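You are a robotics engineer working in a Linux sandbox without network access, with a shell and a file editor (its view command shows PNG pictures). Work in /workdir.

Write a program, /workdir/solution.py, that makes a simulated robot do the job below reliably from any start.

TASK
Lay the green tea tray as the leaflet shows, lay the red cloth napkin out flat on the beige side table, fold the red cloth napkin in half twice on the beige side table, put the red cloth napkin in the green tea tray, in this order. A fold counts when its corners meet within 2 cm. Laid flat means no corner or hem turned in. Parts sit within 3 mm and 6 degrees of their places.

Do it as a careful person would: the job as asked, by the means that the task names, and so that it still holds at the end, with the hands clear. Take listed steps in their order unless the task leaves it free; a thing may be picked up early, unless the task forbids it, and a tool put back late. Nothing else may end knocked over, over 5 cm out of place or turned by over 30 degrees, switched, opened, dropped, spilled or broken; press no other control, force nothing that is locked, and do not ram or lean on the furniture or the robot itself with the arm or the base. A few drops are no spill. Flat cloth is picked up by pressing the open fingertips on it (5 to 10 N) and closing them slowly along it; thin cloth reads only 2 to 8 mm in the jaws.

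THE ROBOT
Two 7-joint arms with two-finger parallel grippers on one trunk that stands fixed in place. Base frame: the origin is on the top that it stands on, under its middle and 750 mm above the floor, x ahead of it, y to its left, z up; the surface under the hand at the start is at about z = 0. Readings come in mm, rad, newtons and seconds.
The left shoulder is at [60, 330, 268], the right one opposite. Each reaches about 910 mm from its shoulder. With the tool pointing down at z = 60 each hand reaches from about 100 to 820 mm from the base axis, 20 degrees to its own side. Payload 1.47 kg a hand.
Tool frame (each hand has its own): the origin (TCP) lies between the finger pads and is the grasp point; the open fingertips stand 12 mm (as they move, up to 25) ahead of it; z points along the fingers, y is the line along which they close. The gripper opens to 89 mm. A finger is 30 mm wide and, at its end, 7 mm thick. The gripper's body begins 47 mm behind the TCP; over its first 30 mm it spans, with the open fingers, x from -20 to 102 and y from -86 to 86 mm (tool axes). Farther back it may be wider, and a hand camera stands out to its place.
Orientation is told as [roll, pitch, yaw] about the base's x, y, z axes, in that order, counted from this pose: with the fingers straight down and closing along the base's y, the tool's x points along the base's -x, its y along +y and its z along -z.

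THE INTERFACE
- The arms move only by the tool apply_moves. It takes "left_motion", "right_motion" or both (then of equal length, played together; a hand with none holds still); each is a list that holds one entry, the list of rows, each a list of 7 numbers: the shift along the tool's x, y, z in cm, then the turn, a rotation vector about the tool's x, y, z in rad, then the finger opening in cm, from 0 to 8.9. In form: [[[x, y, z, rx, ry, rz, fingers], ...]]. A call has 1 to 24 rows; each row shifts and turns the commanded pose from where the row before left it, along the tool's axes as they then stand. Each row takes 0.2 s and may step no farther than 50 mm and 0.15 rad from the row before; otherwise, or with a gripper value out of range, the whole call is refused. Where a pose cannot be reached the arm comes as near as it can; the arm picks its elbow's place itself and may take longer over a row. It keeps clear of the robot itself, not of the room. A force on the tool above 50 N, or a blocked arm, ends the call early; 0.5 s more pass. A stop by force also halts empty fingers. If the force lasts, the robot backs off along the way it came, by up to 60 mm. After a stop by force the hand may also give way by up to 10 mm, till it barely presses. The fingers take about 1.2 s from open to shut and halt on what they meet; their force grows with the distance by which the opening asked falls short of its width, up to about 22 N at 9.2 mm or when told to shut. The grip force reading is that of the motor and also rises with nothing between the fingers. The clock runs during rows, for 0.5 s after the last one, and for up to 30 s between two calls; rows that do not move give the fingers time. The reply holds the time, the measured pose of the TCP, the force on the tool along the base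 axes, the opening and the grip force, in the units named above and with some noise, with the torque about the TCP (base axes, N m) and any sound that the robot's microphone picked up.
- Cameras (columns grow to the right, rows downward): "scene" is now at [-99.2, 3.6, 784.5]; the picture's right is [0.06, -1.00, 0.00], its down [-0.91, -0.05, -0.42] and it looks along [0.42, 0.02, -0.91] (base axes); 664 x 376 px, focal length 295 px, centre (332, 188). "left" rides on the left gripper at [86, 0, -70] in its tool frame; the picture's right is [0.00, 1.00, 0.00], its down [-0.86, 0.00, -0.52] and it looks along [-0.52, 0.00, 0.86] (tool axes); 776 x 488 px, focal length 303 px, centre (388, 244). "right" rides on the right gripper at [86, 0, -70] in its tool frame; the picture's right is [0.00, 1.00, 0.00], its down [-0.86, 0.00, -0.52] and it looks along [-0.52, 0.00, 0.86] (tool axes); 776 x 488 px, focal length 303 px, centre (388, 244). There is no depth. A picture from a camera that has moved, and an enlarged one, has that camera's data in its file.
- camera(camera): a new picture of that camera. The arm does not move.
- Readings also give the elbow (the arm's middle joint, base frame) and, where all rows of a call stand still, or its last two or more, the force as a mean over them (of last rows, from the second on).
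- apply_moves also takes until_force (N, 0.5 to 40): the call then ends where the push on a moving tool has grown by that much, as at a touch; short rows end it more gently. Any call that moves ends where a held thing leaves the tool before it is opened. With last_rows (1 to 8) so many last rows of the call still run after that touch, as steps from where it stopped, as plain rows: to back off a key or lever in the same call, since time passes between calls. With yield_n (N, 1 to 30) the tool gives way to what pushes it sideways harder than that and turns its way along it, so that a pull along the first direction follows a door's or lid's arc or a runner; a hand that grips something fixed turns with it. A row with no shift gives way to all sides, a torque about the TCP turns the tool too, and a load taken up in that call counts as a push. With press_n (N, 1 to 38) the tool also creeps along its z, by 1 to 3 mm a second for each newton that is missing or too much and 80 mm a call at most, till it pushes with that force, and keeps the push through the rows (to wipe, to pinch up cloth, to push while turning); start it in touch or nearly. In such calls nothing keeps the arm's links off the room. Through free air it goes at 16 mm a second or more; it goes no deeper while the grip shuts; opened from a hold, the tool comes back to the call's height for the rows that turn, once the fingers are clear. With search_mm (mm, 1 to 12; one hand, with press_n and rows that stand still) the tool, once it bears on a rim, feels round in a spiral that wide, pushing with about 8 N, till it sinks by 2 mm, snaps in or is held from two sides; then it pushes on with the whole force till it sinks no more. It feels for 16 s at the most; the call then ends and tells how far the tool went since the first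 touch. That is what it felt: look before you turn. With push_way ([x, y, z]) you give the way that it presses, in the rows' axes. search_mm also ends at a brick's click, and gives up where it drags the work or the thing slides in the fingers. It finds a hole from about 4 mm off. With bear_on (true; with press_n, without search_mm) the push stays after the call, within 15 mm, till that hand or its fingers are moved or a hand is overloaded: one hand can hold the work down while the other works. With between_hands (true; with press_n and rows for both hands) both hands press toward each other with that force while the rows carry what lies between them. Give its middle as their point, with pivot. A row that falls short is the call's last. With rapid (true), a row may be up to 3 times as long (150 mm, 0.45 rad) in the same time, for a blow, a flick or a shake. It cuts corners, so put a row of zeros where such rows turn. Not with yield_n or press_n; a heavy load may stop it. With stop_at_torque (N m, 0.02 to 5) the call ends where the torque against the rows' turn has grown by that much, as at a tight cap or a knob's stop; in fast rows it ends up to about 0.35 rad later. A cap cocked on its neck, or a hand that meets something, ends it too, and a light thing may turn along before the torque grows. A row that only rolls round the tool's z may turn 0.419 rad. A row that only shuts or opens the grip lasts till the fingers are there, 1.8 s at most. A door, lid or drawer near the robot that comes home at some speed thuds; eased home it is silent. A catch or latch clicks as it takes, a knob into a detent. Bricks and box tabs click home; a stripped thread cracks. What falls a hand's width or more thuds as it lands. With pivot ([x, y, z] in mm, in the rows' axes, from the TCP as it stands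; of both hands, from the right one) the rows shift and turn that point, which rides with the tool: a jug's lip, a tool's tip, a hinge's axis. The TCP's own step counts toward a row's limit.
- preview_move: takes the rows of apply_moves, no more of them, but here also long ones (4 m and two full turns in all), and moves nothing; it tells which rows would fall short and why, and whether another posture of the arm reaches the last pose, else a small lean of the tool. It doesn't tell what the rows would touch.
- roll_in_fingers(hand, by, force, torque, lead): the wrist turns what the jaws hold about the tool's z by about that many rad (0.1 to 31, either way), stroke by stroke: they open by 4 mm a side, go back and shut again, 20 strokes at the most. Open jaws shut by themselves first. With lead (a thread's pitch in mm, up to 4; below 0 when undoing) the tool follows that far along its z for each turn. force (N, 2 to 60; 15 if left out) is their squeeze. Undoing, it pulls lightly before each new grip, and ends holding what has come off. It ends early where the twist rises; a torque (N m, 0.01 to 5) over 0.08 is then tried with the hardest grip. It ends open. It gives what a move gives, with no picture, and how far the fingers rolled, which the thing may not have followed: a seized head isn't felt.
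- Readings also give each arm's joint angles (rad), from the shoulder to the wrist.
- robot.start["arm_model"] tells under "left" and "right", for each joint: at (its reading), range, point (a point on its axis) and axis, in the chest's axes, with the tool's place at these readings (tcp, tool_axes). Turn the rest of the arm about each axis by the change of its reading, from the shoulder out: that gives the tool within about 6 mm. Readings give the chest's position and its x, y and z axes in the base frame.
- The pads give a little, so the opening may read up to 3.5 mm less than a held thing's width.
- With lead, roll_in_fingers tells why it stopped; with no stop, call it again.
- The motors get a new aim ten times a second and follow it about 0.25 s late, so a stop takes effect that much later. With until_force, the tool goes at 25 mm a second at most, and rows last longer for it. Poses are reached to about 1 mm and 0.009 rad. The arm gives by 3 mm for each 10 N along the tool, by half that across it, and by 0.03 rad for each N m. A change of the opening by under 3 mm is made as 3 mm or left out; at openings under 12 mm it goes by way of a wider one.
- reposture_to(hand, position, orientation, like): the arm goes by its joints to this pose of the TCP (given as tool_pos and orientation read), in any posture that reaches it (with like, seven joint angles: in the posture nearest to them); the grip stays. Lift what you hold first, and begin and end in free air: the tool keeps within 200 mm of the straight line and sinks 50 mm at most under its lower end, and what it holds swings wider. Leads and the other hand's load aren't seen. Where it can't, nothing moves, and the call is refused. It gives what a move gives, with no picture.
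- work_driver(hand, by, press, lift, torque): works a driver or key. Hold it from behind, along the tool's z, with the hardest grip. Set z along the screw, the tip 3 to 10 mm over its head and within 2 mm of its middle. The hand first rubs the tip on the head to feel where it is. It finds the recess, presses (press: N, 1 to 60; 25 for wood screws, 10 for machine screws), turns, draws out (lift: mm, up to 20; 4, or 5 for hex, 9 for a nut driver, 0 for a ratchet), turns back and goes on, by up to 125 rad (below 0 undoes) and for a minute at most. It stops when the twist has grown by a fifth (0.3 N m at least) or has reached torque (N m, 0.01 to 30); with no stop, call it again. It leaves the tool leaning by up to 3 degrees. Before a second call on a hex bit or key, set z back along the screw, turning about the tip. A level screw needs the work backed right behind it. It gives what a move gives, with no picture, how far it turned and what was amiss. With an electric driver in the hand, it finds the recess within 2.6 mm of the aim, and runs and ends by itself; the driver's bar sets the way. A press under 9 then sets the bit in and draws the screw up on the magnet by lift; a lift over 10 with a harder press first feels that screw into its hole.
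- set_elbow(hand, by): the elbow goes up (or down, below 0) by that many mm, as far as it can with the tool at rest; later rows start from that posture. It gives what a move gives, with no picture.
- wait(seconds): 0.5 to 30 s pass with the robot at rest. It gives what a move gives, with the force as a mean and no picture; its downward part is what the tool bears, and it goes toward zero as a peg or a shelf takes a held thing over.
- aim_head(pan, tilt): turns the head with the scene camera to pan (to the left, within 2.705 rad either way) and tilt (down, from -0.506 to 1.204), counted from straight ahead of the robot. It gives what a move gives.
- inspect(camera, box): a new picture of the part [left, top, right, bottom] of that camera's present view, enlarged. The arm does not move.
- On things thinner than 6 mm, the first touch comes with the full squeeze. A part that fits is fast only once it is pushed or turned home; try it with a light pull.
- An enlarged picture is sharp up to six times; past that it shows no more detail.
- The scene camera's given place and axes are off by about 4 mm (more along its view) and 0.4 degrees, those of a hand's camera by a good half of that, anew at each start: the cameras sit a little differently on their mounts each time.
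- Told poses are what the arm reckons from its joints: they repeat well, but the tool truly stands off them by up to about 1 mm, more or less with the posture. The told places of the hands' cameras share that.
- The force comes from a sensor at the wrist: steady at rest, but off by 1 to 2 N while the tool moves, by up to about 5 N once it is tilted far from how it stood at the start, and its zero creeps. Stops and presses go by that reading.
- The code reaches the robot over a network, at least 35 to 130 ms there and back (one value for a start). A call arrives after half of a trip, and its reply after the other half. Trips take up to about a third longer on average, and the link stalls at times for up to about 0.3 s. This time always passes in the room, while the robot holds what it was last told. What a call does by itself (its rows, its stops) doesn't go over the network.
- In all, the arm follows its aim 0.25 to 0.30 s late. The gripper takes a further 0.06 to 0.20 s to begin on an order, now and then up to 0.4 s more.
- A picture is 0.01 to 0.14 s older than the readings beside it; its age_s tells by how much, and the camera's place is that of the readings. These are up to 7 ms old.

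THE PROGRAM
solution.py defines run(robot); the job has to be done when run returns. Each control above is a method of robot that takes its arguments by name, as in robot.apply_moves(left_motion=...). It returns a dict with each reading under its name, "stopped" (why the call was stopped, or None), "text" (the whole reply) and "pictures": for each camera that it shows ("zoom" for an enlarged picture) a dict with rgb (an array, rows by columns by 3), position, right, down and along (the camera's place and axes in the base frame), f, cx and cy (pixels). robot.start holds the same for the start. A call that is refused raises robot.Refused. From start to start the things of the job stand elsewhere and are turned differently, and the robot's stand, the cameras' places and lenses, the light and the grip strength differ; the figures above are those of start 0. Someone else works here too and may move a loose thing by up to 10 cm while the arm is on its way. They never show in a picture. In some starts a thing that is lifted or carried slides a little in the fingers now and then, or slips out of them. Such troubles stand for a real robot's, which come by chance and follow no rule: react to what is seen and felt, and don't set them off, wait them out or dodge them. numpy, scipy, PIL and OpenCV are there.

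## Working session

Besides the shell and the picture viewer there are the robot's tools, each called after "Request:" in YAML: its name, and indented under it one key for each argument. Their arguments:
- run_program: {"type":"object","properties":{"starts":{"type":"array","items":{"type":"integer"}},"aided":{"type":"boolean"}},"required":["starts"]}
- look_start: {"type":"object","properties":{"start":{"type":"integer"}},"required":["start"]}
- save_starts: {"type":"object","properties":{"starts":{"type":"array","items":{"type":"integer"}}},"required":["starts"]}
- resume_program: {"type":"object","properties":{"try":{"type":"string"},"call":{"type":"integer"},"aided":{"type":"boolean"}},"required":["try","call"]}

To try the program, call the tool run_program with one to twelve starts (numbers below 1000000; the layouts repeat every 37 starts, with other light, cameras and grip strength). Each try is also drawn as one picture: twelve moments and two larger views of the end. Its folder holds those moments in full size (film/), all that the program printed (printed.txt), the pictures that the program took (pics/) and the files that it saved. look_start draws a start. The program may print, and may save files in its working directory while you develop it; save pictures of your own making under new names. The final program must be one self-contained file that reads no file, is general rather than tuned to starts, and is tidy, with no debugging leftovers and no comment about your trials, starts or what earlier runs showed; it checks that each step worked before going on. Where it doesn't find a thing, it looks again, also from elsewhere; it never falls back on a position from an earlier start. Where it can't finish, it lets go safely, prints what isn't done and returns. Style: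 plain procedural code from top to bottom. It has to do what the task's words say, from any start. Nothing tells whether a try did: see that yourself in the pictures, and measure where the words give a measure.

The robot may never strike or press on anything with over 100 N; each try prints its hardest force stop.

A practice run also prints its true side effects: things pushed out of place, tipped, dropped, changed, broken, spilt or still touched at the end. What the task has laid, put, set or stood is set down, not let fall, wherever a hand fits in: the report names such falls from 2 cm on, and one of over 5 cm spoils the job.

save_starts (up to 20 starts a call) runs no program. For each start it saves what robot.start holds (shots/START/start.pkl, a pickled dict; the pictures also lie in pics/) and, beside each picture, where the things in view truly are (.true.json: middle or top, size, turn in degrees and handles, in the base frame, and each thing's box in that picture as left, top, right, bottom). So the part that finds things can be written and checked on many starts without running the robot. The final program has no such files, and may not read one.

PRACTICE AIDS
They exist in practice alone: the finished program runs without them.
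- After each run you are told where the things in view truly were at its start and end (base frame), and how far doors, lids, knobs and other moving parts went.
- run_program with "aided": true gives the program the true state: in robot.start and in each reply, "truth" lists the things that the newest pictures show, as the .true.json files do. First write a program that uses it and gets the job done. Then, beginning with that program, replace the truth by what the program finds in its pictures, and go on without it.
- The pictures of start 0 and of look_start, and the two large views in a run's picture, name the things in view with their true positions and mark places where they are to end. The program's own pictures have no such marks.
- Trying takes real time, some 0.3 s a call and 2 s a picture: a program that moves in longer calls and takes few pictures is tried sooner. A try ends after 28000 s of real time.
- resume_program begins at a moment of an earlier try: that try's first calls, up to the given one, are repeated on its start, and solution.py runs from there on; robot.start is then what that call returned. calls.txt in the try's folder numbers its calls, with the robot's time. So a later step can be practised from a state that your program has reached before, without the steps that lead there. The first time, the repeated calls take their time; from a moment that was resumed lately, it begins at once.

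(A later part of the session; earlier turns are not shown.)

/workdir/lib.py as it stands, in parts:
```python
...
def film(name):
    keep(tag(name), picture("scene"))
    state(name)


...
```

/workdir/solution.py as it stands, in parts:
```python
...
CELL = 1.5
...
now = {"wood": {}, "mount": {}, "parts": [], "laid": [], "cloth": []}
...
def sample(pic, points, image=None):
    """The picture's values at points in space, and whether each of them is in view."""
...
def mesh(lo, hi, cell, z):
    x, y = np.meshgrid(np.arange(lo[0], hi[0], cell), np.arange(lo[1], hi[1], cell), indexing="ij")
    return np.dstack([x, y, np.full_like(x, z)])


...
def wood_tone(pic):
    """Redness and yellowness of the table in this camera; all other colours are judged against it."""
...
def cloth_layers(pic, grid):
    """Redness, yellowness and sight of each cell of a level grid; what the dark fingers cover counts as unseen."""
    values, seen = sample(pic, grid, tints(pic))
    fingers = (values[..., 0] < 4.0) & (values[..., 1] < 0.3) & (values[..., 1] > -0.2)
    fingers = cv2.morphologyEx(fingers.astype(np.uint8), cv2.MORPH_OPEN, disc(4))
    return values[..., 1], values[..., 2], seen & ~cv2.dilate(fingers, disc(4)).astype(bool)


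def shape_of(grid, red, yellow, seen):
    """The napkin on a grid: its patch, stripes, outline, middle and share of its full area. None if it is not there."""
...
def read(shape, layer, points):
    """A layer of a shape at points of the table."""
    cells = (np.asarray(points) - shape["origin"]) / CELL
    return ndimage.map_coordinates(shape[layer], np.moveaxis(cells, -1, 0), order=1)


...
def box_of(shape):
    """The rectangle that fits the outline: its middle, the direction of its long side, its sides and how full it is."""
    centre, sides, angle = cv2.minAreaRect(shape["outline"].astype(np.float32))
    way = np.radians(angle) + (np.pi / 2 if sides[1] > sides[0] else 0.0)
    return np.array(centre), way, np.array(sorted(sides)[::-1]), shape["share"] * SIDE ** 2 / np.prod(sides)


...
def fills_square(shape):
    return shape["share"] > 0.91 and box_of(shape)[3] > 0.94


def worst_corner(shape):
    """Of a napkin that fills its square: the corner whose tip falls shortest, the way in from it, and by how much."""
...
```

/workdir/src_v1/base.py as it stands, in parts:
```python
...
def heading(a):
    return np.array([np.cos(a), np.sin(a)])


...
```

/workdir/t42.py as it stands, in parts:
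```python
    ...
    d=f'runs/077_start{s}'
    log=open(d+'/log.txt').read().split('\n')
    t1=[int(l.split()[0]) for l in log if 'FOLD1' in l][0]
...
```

```bash
cd /workdir && cat > t52.py <<'E'
import json, glob, os, sys, numpy as np, cv2, pickle
from multiprocessing import Pool
exec(open('/workdir/solution.py').read())
TR={100:(372,-434),101:(372,-234),102:(322,-384),103:(372,-434),104:(372,-434),105:(322,-234),106:(372,-434),107:(372,-434),108:(322,-234),109:(372,-434),110:(322,-384),111:(322,-284)}
def load(f):
    j=json.load(open(f[:-4]+'.json')); pic={k:(np.array(v,float) if isinstance(v,list) else v) for k,v in j.items()}
    pic['rgb']=cv2.imread(f)[...,::-1].copy(); pic['camera']=f.split('_')[-1][:-4]; return pic
def job(s):
    now['wood'].clear()
    d=f'runs/079_start{s}'; T={int(l.split()[0]):float(l.split()[1]) for l in open(d+'/calls.txt') if l[0].isdigit()}
    out=[]
    for f in sorted(glob.glob(d+'/pics/*.png'),key=lambda f:int(os.path.basename(f).split('_')[0])):
        n=int(os.path.basename(f).split('_')[0])
        if 'scene' in f: continue
        pic=load(f); wood_tone(pic)
        if T.get(n,0)<300 or pic['position'][2]<455: continue
        grid=mesh((-20,TR[s][1]-160),(TR[s][0]+350,TR[s][1]+900),CELL,2.0)
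        sh=shape_of(grid,*cloth_layers(pic,grid))
        if sh is None: continue
        m=sh['middle']; g=mesh(m-190,m+190,2.0,2.0)[::-1,::-1]
        im=sample(pic,np.ascontiguousarray(g),pic['rgb'])[0]
        out.append(dict(n=n,t=T[n],share=sh['share'],box=box_of(sh),im=im,f=f,middle=m,short=worst_corner(sh)[2] if fills_square(sh) else None))
    return out
if __name__=='__main__':
    with Pool(6) as p: res=dict(zip(TR,p.map(job,TR)))
    pickle.dump(res,open('v/079.pkl','wb'))
    for s,o in res.items(): print(s,' '.join('%d:%.2f'%(v['t'],v['share']) for v in o))
E
time python3 t52.py
```

```text
100 473:0.18 520:0.38 592:0.76 660:0.96 713:0.48 770:0.25
101 535:0.13 596:0.41 652:0.68 715:0.65 779:0.96 837:0.97 896:0.94 956:0.96 1021:0.96 1083:0.96 1143:0.96 1206:0.96 1267:0.96 1320:0.96 1397:0.96 1448:0.48
102 478:0.23 534:0.23 583:0.30 651:0.43 653:0.42 707:0.76 767:0.93 789:0.94 852:0.97 904:0.48
103 436:0.25 473:0.36 533:0.45 537:0.45 595:0.53 679:0.93 705:0.94 758:0.48
104 459:0.17 516:0.40 566:0.58 650:0.94 668:0.96 727:0.48
105 444:0.24 504:0.25 573:0.50 637:0.90 709:0.96 769:0.47 826:0.25 871:0.25 901:0.25 924:0.25 957:0.25 1037:0.26 1072:0.26 1127:0.28 1180:0.22 1240:0.36 1305:0.42 1370:0.42 1428:0.32 1494:0.45 1553:0.69 1613:0.91 1671:0.93 1737:0.92 1796:0.97 1855:0.48 1915:0.24 1958:0.24 1987:0.24 2014:0.24 2048:0.24 2117:0.26 2148:0.35 2207:0.41 2263:0.73 2331:0.93 2390:0.96 2438:0.48
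106 478:0.18 526:0.35 601:0.59 678:0.62 741:0.62 799:0.64 855:0.77 916:0.96 974:0.98 1052:0.98 1111:0.48
107 459:0.18 502:0.39 558:0.58 619:0.96 664:0.49
108 458:0.18 524:0.43 582:0.67 645:0.97 700:0.48 754:0.24 784:0.24 825:0.24 898:0.27 944:0.24 1023:0.30 1085:0.86 1142:0.91 1204:0.95 1265:0.48 1317:0.24 1359:0.24 1381:0.24 1407:0.24 1444:0.24 1507:0.27 1537:0.32 1595:0.70 1661:0.96 1733:0.88 1791:0.96 1848:0.94 1911:0.97 1974:0.97 2015:0.48
109 412:0.17 456:0.32 511:0.28 561:0.35 625:0.43 697:0.76 767:0.54 818:0.91 882:0.96 922:0.46
110 467:0.12 475:0.20 497:0.23 537:0.42 587:0.56 662:0.96 724:0.48
111 509:0.18 538:0.20 586:0.32 654:0.51 711:0.55 785:0.63 845:0.88 918:0.98 982:0.99 1043:0.91 1103:0.98 1164:0.99 1208:0.49
real	0m13.790s
user	0m24.908s
sys	0m1.591s
```

```bash
cd /workdir && cat > t53.py <<'E'
import pickle, numpy as np, cv2
res=pickle.load(open('v/079.pkl','rb'))
rows=[]
for s,o in res.items():
    if s==105: continue
    k=max(i for i,v in enumerate(o) if 0.44<v['share']<0.52 and i and o[i-1]['share']>0.9)
    ims=[]
    for v in (o[k-1],o[k]):
        im=cv2.resize(v['im'],(266,266),interpolation=cv2.INTER_CUBIC).copy(); cv2.putText(im,f"{s} {v['share']:.2f}",(3,14),0,.5,(0,0,255),1); ims.append(im)
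    print(s,'flat',o[k-1]['box'][2].round(),o[k-1]['short'],'strip',o[k]['box'][2].round())
    rows.append(np.hstack(ims))
rows.append(np.zeros_like(rows[0]))
cv2.imwrite('v/a.png',np.vstack([np.hstack(rows[i:i+3]) for i in range(0,12,3)])[...,::-1])
E
python3 t53.py; python3 - <<'E'
import glob,os,json
d='/workdir/runs/079_start105'
L=[l.split() for l in open(d+'/calls.txt') if l[0].isdigit()]
cams=[(int(l[0]),float(l[1])) for l in L if l[3]=='camera']
fs=sorted(glob.glob(d+'/pics/*.png'),key=lambda f:int(os.path.basename(f).split('_')[0]))
print(len(cams),len(fs)); print(cams[:8],[os.path.basename(f) for f in fs[:12]])
for f in fs:
    n=int(os.path.basename(f).split('_')[0])
    if 420<n<600: print(os.path.basename(f),json.load(open(f[:-4]+'.json'))['position'])
print([c for c in cams if 420<c[0]<600])
E
```

```text
100 flat [314. 312.] 4.354988 strip [317. 154.]
101 flat [313. 311.] 13.482075 strip [318. 155.]
102 flat [312. 312.] 7.345562 strip [320. 153.]
103 flat [316. 309.] 4.903866 strip [321. 155.]
104 flat [316. 312.] 2.573944 strip [319. 154.]
106 flat [316. 314.] 6.8300133 strip [319. 152.]
107 flat [317. 312.] 4.2935677 strip [320. 155.]
108 flat [315. 313.] 7.374199 strip [322. 156.]
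109 flat [311. 310.] 6.8434105 strip [314. 149.]
110 flat [317. 313.] 9.009144 strip [321. 154.]
111 flat [315. 315.] 6.207943 strip [323. 156.]
141 144
[(2, 1.2), (5, 9.7), (8, 16.5), (13, 23.7), (15, 26.2), (30, 54.5), (38, 65.5), (45, 73.7)] ['000_scene.png', '000_left.png', '000_right.png', '002_scene.png', '006_right.png', '010_right.png', '016_left.png', '018_left.png', '038_right.png', '048_right.png', '057_right.png', '061_left.png']
427_left.png [461.9, 134.7, 496.1]
430_right.png [466.4, 117.4, 188.3]
459_left.png [436.0, 52.9, 496.5]
461_scene.png [-96.3, 0.1, 787.0]
464_right.png [330.1, 192.7, 191.1]
482_left.png [446.9, 53.0, 496.0]
484_scene.png [-96.2, 0.1, 787.1]
486_right.png [360.2, 190.2, 192.6]
499_left.png [447.1, 58.6, 495.9]
501_scene.png [-96.3, 0.1, 787.0]
503_right.png [304.5, 207.7, 190.0]
516_left.png [449.7, 63.5, 495.6]
518_scene.png [-96.3, 0.1, 787.0]
520_right.png [340.2, 193.9, 194.5]
533_left.png [449.8, 61.8, 495.9]
535_scene.png [-96.3, 0.1, 787.0]
537_right.png [324.5, 201.2, 190.0]
569_right.png [405.4, -212.9, 497.0]
571_right.png [309.2, -116.6, 189.5]
590_left.png [426.8, 99.1, 496.6]
593_left.png [346.3, 285.2, 189.8]
595_right.png [312.9, -66.1, 192.4]
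[(429, 772.8), (431, 775.6), (433, 780.7), (446, 803.5), (448, 807.1), (450, 811.0), (463, 835.0), (465, 838.6), (467, 843.3), (480, 867.8), (482, 871.3), (484, 876.0), (515, 922.6), (517, 924.8), (536, 965.9), (538, 972.1), (540, 976.7), (566, 1032.1), (568, 1036.2), (591, 1072.2), (593, 1075.4)]
```

View /workdir/v/a.png

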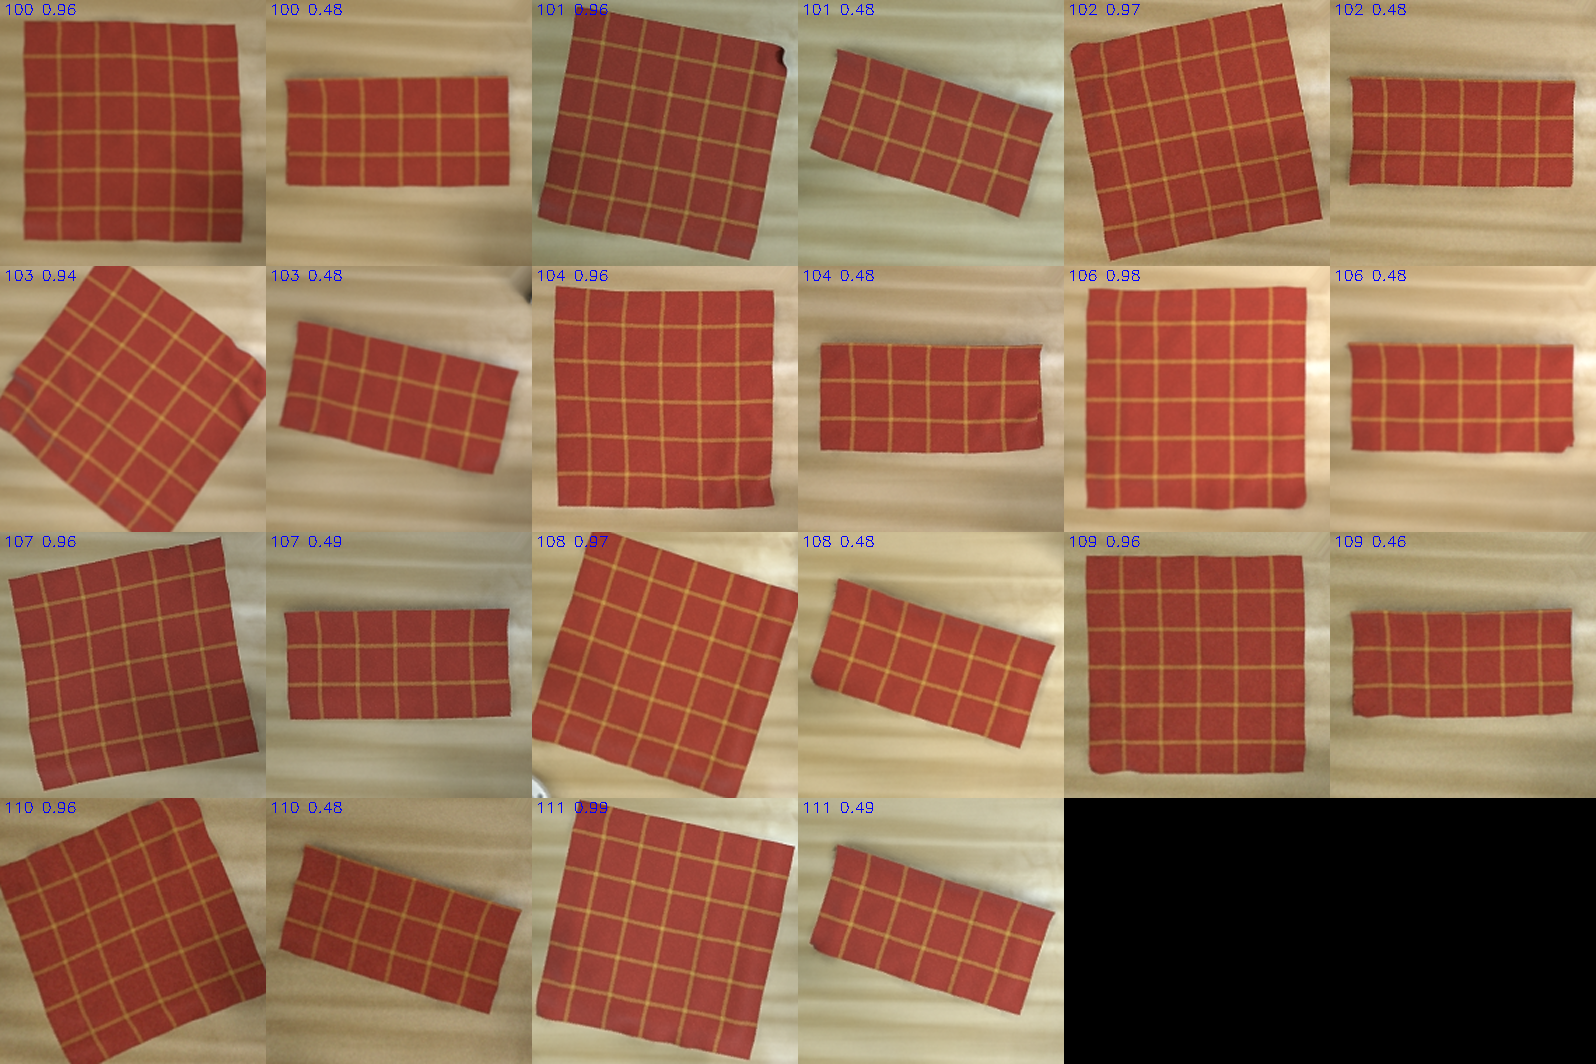

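```bash
cd /workdir && cat > t54.py <<'E'
exec(open('t52.py').read().split("if __name__")[0])
res=pickle.load(open('v/079.pkl','rb'))
def shape(f,s):
    now['wood'].clear(); pic=load(f); wood_tone(pic); wood_tone(pic)
    grid=mesh((-20,TR[s][1]-160),(TR[s][0]+350,TR[s][1]+900),CELL,2.0); return pic,shape_of(grid,*cloth_layers(pic,grid))
def tile(pic,c,half,txt,n=200):
    g=np.ascontiguousarray(mesh(c-half,c+half,2*half/n,2.0)[:n,:n][::-1,::-1]); im=sample(pic,g,pic['rgb'])[0].copy(); cv2.putText(im,txt,(3,14),0,.5,(0,0,255),1); return im
ims=[]
for s,o in res.items():
    if s==105: continue
    k=max(i for i,v in enumerate(o) if 0.44<v['share']<0.52 and i and o[i-1]['share']>0.9)
    pic,sh=shape(o[k-1]['f'],s); c,w,short=worst_corner(sh); ims.append(tile(pic,c+20*heading(w),45,f'{s} {short:.0f}'))
for v in res[101]:
    if v['short'] is not None:
        pic,sh=shape(v['f'],101); c,w,short=worst_corner(sh); ims.append(tile(pic,c+20*heading(w),45,f'101 #{v["n"]} {short:.0f}'))
while len(ims)%8: ims.append(np.zeros_like(ims[0]))
cv2.imwrite('v/a.png',np.vstack([np.hstack(ims[i:i+8]) for i in range(0,len(ims),8)])[...,::-1])
ims=[]
for s in (105,108):
    o=res[s]
    for i,v in enumerate(o):
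        if 0.225<v['share']<0.29 and v['box'][2][0]<230 and i>3:
            pic,sh=shape(v['f'],s); ims.append(tile(pic,v['middle'],125,f'{s} #{v["n"]} {v["middle"].round().astype(int)}',220))
while len(ims)%7: ims.append(np.zeros_like(ims[0]))
cv2.imwrite('v/b.png',np.vstack([np.hstack(ims[i:i+7]) for i in range(0,len(ims),7)])[...,::-1])
E
python3 t54.py
```

```text
(no output)
```

View /workdir/v/a.png

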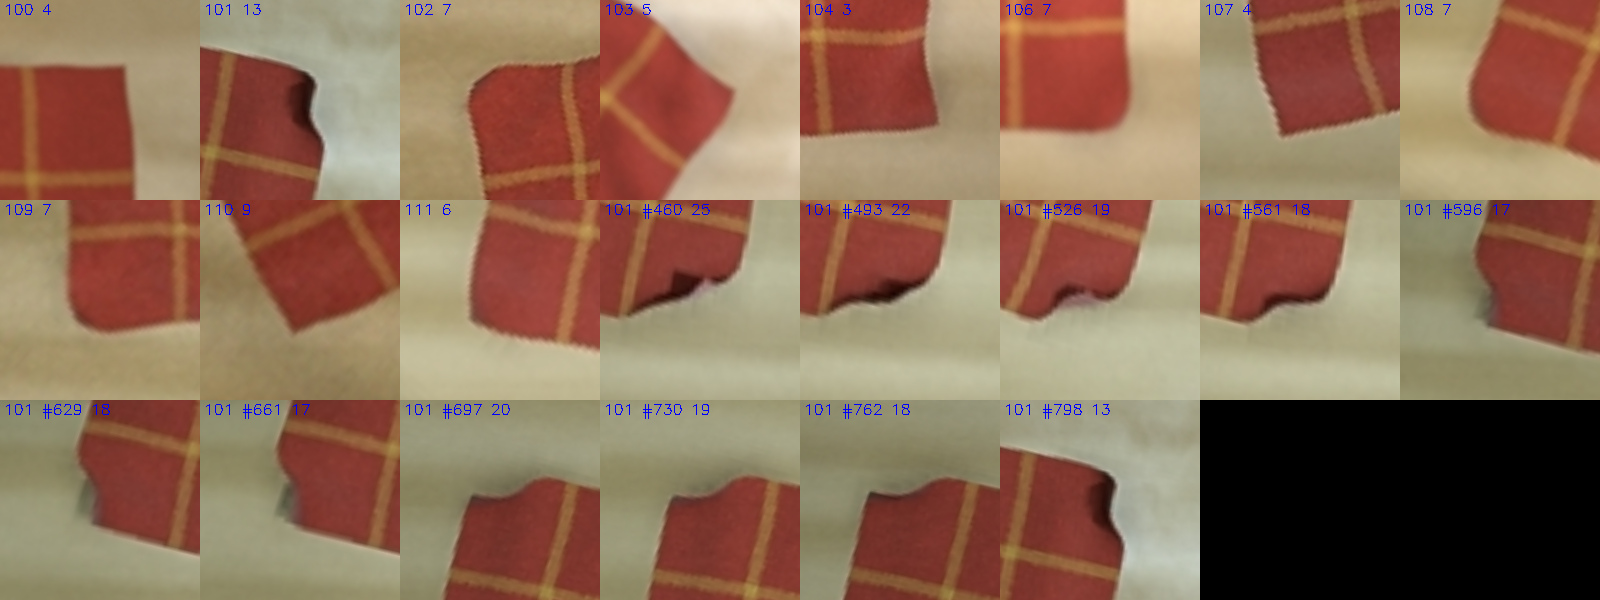

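View /workdir/v/b.png

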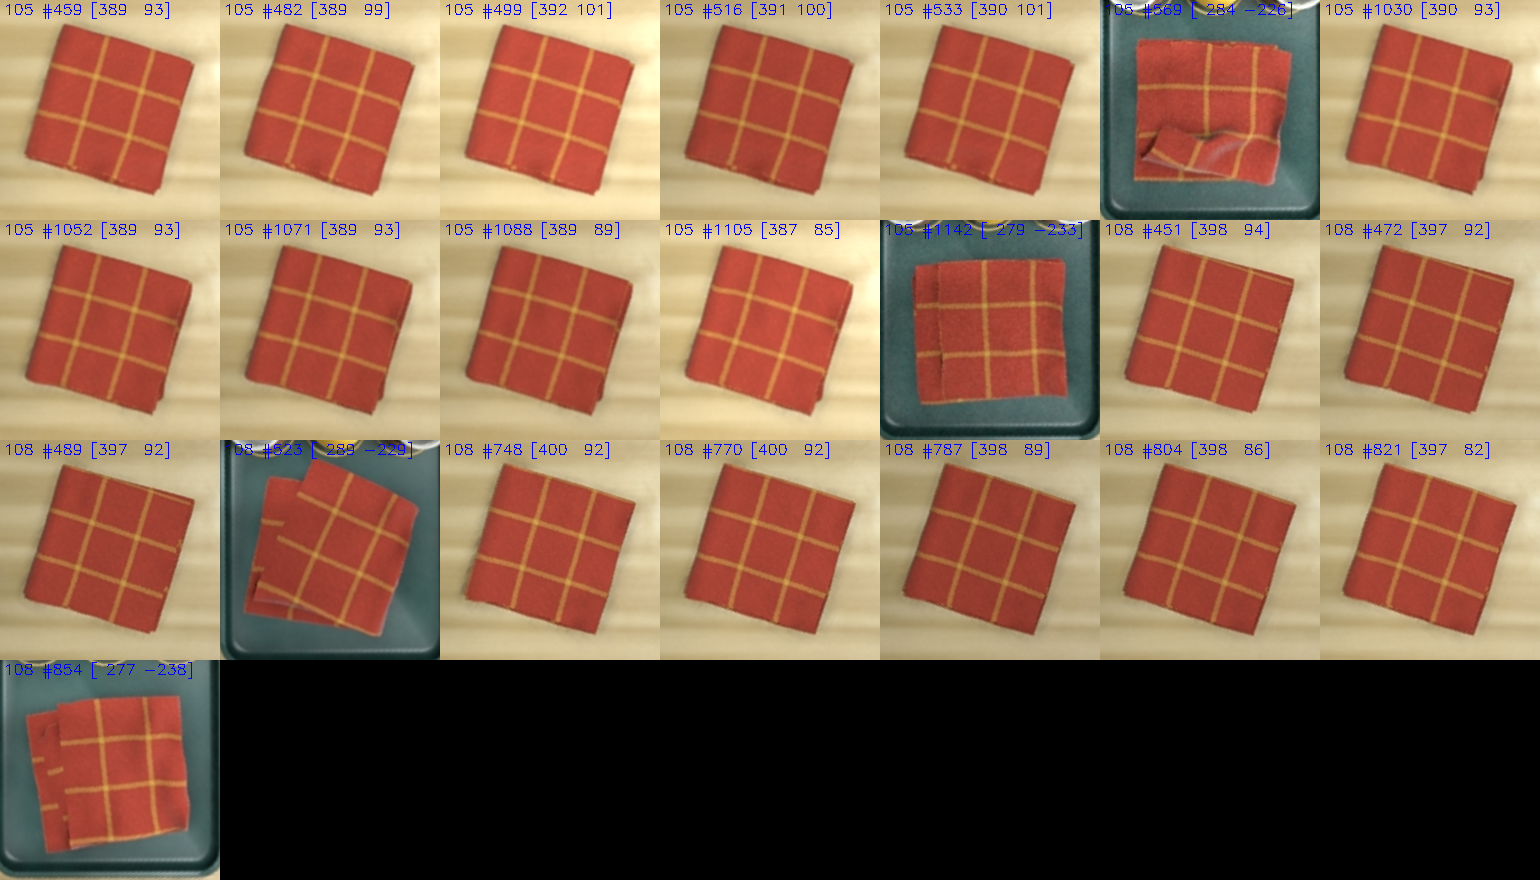

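```bash
cd /workdir && for d in runs/0[4-7]*; do [ -f $d/log.txt ] && grep -H "straddle" $d/log.txt | sed 's#runs/##; s#/log.txt##'; done | cut -c1-90 | awk '{printf "%s | ", $0; if (NR%2==0) print ""}' | tail -60
```

```text
076_start22:821 straddle 0.0 20.4 | 076_start22:852 straddle 0.0 19.9 | 
076_start22:881 straddle 0.0 20.8 | 076_start22:912 straddle 0.0 16.0 | 
076_start22:946 straddle 0.0 20.2 | 076_start22:977 straddle 0.0 19.7 | 
076_start22:1004 straddle 0.0 19.7 | 076_start22:1035 straddle 0.0 16.5 | 
076_start22:1067 straddle 0.0 20.5 | 076_start22:1094 straddle 0.0 20.5 | 
076_start22:1118 straddle 0.0 19.7 | 076_start22:1145 straddle 0.0 19.0 | 
076_start22:1177 straddle 0.0 16.1 | 076_start22:1205 straddle 0.0 20.2 | 
076_start24:855 straddle 0.0 17.7 | 076_start24:881 straddle 0.0 17.0 | 
076_start24:909 straddle 0.0 20.4 | 076_start24:934 straddle 0.0 21.0 | 
076_start24:965 straddle 0.0 21.1 | 076_start24:990 straddle 0.0 21.0 | 
076_start24:1019 straddle 0.0 20.9 | 076_start24:1047 straddle 0.0 21.4 | 
076_start24:1075 straddle 0.0 21.3 | 076_start24:1106 straddle 0.0 21.2 | 
076_start24:1132 straddle 0.0 21.0 | 076_start24:1161 straddle 0.0 21.4 | 
076_start26:686 straddle 1.5 25.6 | 076_start26:746 straddle 2.0 25.9 | 
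076_start28:984 straddle 0.0 22.7 | 076_start28:1018 straddle 0.0 22.8 | 
076_start28:1048 straddle 0.0 22.7 | 076_start28:1080 straddle 0.0 22.5 | 
076_start28:1111 straddle 0.0 19.4 | 076_start28:1140 straddle 0.0 22.4 | 
076_start28:1174 straddle 0.0 22.8 | 076_start28:1207 straddle 0.0 21.6 | 
076_start28:1237 straddle 0.0 22.5 | 076_start32:740 straddle 0.0 22.6 | 
076_start32:766 straddle 0.0 23.0 | 076_start32:791 straddle 0.0 22.8 | 
076_start32:816 straddle 0.0 22.5 | 076_start32:842 straddle 0.0 22.6 | 
076_start32:870 straddle 0.0 22.9 | 076_start32:897 straddle 0.0 22.5 | 
076_start32:924 straddle 0.0 21.8 | 076_start32:951 straddle 0.0 23.1 | 
076_start32:977 straddle 0.0 22.4 | 076_start32:1003 straddle 0.0 22.8 | 
076_start32:1029 straddle 0.0 23.3 | 076_start32:1055 straddle 0.0 22.4 | 
076_start32:1080 straddle 0.0 22.4 | 076_start32:1106 straddle 0.0 21.3 | 
076_start32:1132 straddle 0.0 23.0 | 076_start32:1159 straddle 0.0 22.9 | 
076_start32:1185 straddle 0.0 22.7 | 076_start32:1238 straddle 0.0 23.0 | 
076_start32:1266 straddle 0.0 22.9 | 077_start15:944 straddle 6.8 3.5 z 1.73 24.0 0.0 | 
077_start16:899 straddle 6.4 3.1 z 2.03 24.0 0.0 | 077_start17:825 straddle 3.2 24.4 z 2.13 24.0 0.0 | 
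077_start21:749 straddle 6.8 3.0 z 1.93 24.0 0.0 | 077_start22:796 straddle 3.6 24.7 z 1.93 24.0 0.0 | 
077_start33:695 straddle 3.2 28.0 z 1.83 24.0 0.0 | 077_start35:913 straddle 0.0 21.2 z 1.83 24.0 0.0 | 
077_start35:950 straddle 2.0 22.8 z 1.71 32.0 0.03 | 077_start7:691 straddle 3.5 27.6 z 1.83 24.0 0.0 | 
078_start0:828 straddle 7.6 4.0 z 3.11 21.0 0.0 | 078_start0:876 straddle 0.0 15.9 z 1.66 26.0 0.0 | 
078_start0:912 straddle 2.5 21.9 z 1.63 31.0 0.0 | 078_start11:1064 straddle 3.6 28.5 z 1.41 21.0 0.0 | 
078_start12:716 straddle 5.9 4.6 z 3.04 18.0 0.0 | 078_start12:1051 straddle 4.3 27.5 z 2.44 18.0 0.0 | 
078_start2:929 straddle 6.5 2.3 z 2.11 21.0 0.0 | 078_start3:944 straddle 3.2 28.0 z 2.24 18.0 0.0 | 
078_start4:693 straddle 0.0 20.2 z 2.31 21.0 0.0 | 078_start4:729 straddle 0.0 20.3 z 1.96 26.0 0.0 | 
078_start4:781 straddle 6.2 5.2 z 2.03 31.0 0.0 | 078_start5:1018 straddle 0.0 22.8 z 2.91 21.0 0.0 | 
078_start5:1056 straddle 0.0 22.2 z 2.36 26.0 0.0 | 078_start5:1092 straddle 0.8 28.0 z 2.13 31.0 0.0 | 
078_start5:1129 straddle 2.0 28.0 z 1.93 36.0 0.0 | 078_start6:878 straddle 0.0 20.1 z 2.21 21.0 0.0 | 
078_start6:918 straddle 2.4 28.1 z 1.56 26.0 0.0 | 078_start8:885 straddle 10.4 28.5 z 2.74 18.0 0.0 | 
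078_start9:709 straddle 6.1 4.7 z 1.84 18.0 0.0 | 
```

```bash
cd /workdir && python3 - <<'E'
import cv2, numpy as np
ims=[]
for s in (100,101,102,103,104,106,107,108,109,110,111):
    im=cv2.imread(f'runs/079_start{s}/film.png')[620:980,0:640]
    im=cv2.resize(im,(533,300)); cv2.putText(im,str(s),(4,20),0,.7,(255,0,255),2); ims.append(im)
ims.append(np.zeros_like(ims[0]))
cv2.imwrite('v/a.png',np.vstack([np.hstack(ims[i:i+3]) for i in range(0,12,3)]))
E
```

```text
(no output)
```

View /workdir/v/a.png

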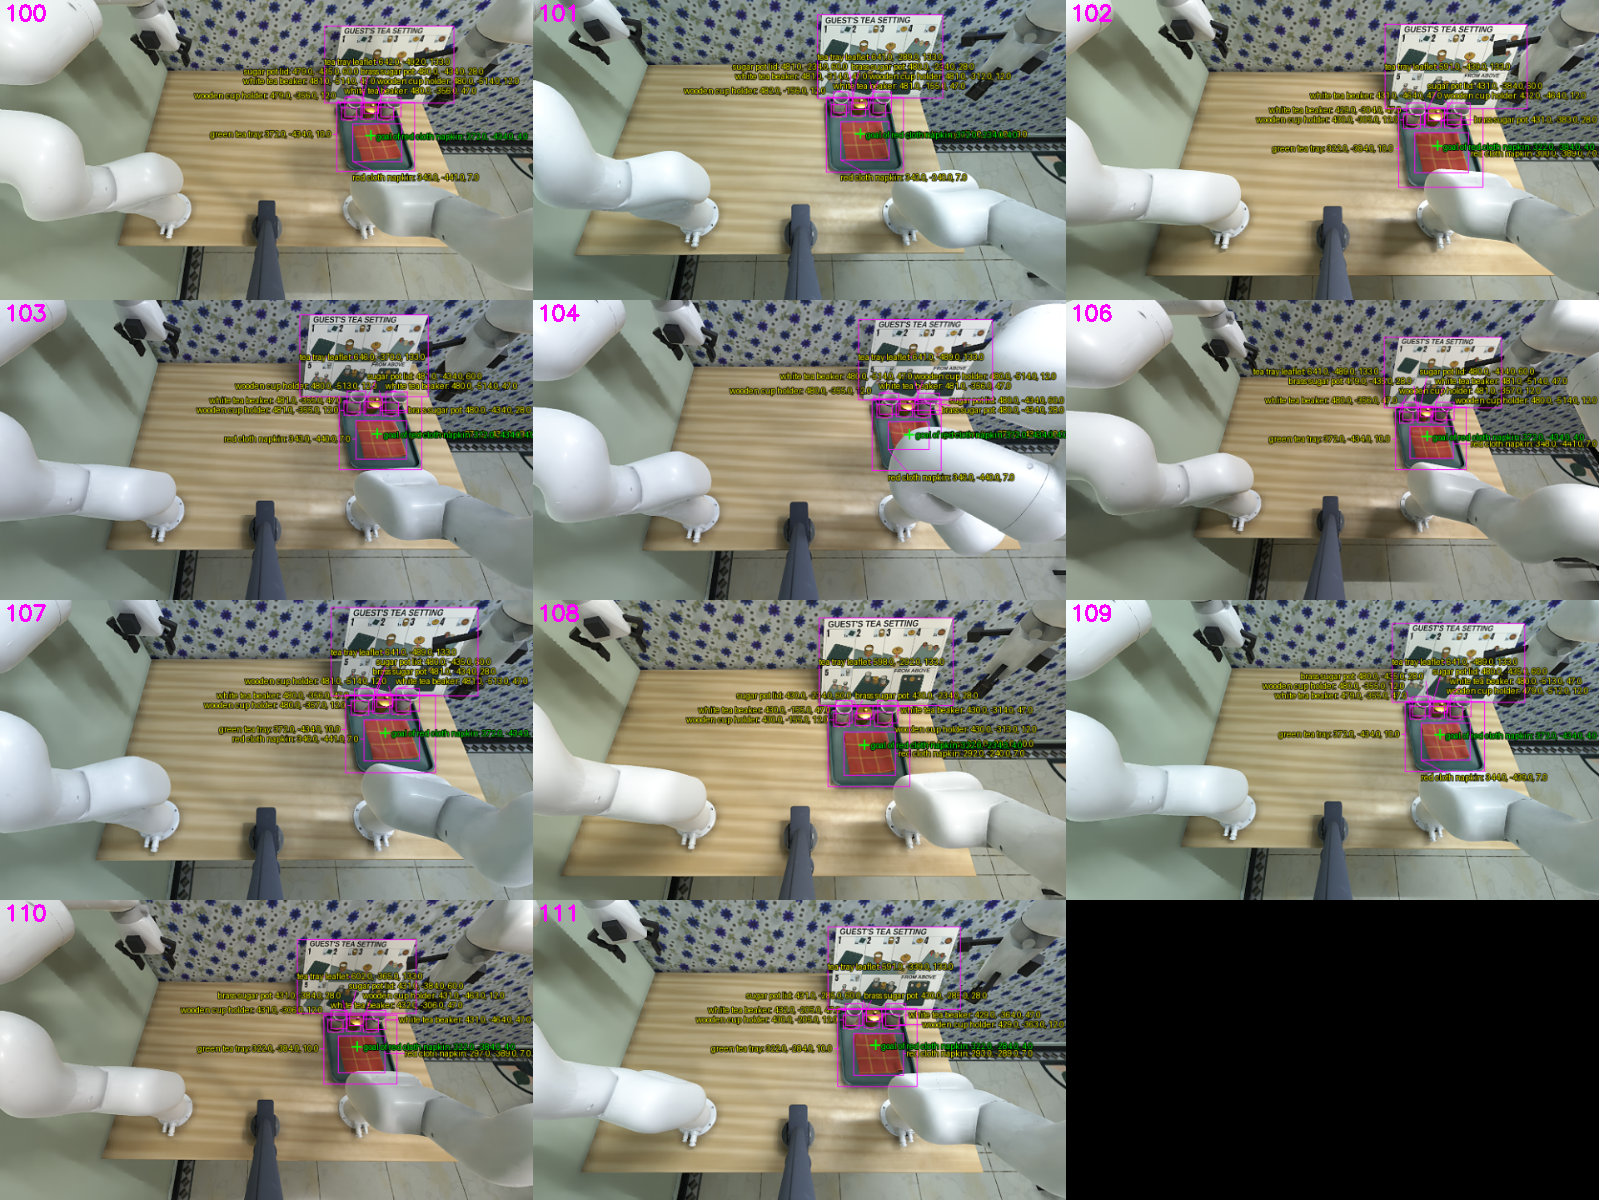

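```bash
cd /workdir && cmp solution.py runs/079_start100/solution.py && cmp solution.py solution_v1.py && echo "identical to the tested file"; grep -n -i "truth\|debug\|VARIANT\|pickle\|open(\|start [0-9]\|batch\|trial" solution.py; grep -n "print(" solution.py; cat runs/079_*/printed.txt | sort | uniq -c | cut -c1-120
```

```text
identical to the tested file
1961:            print("Starting this step afresh:", trouble)
1978:        print("Stopping:", trouble)
1980:    print("Not done: " + "; ".join(undone) if undone else "The tray is laid and the folded napkin lies in it.")
      1 Not done: laying the napkin flat, folding it twice and putting it in the tray
      1 Stopping: the napkin would not come to lie folded in the tray
     11 The tray is laid and the folded napkin lies in it.
```

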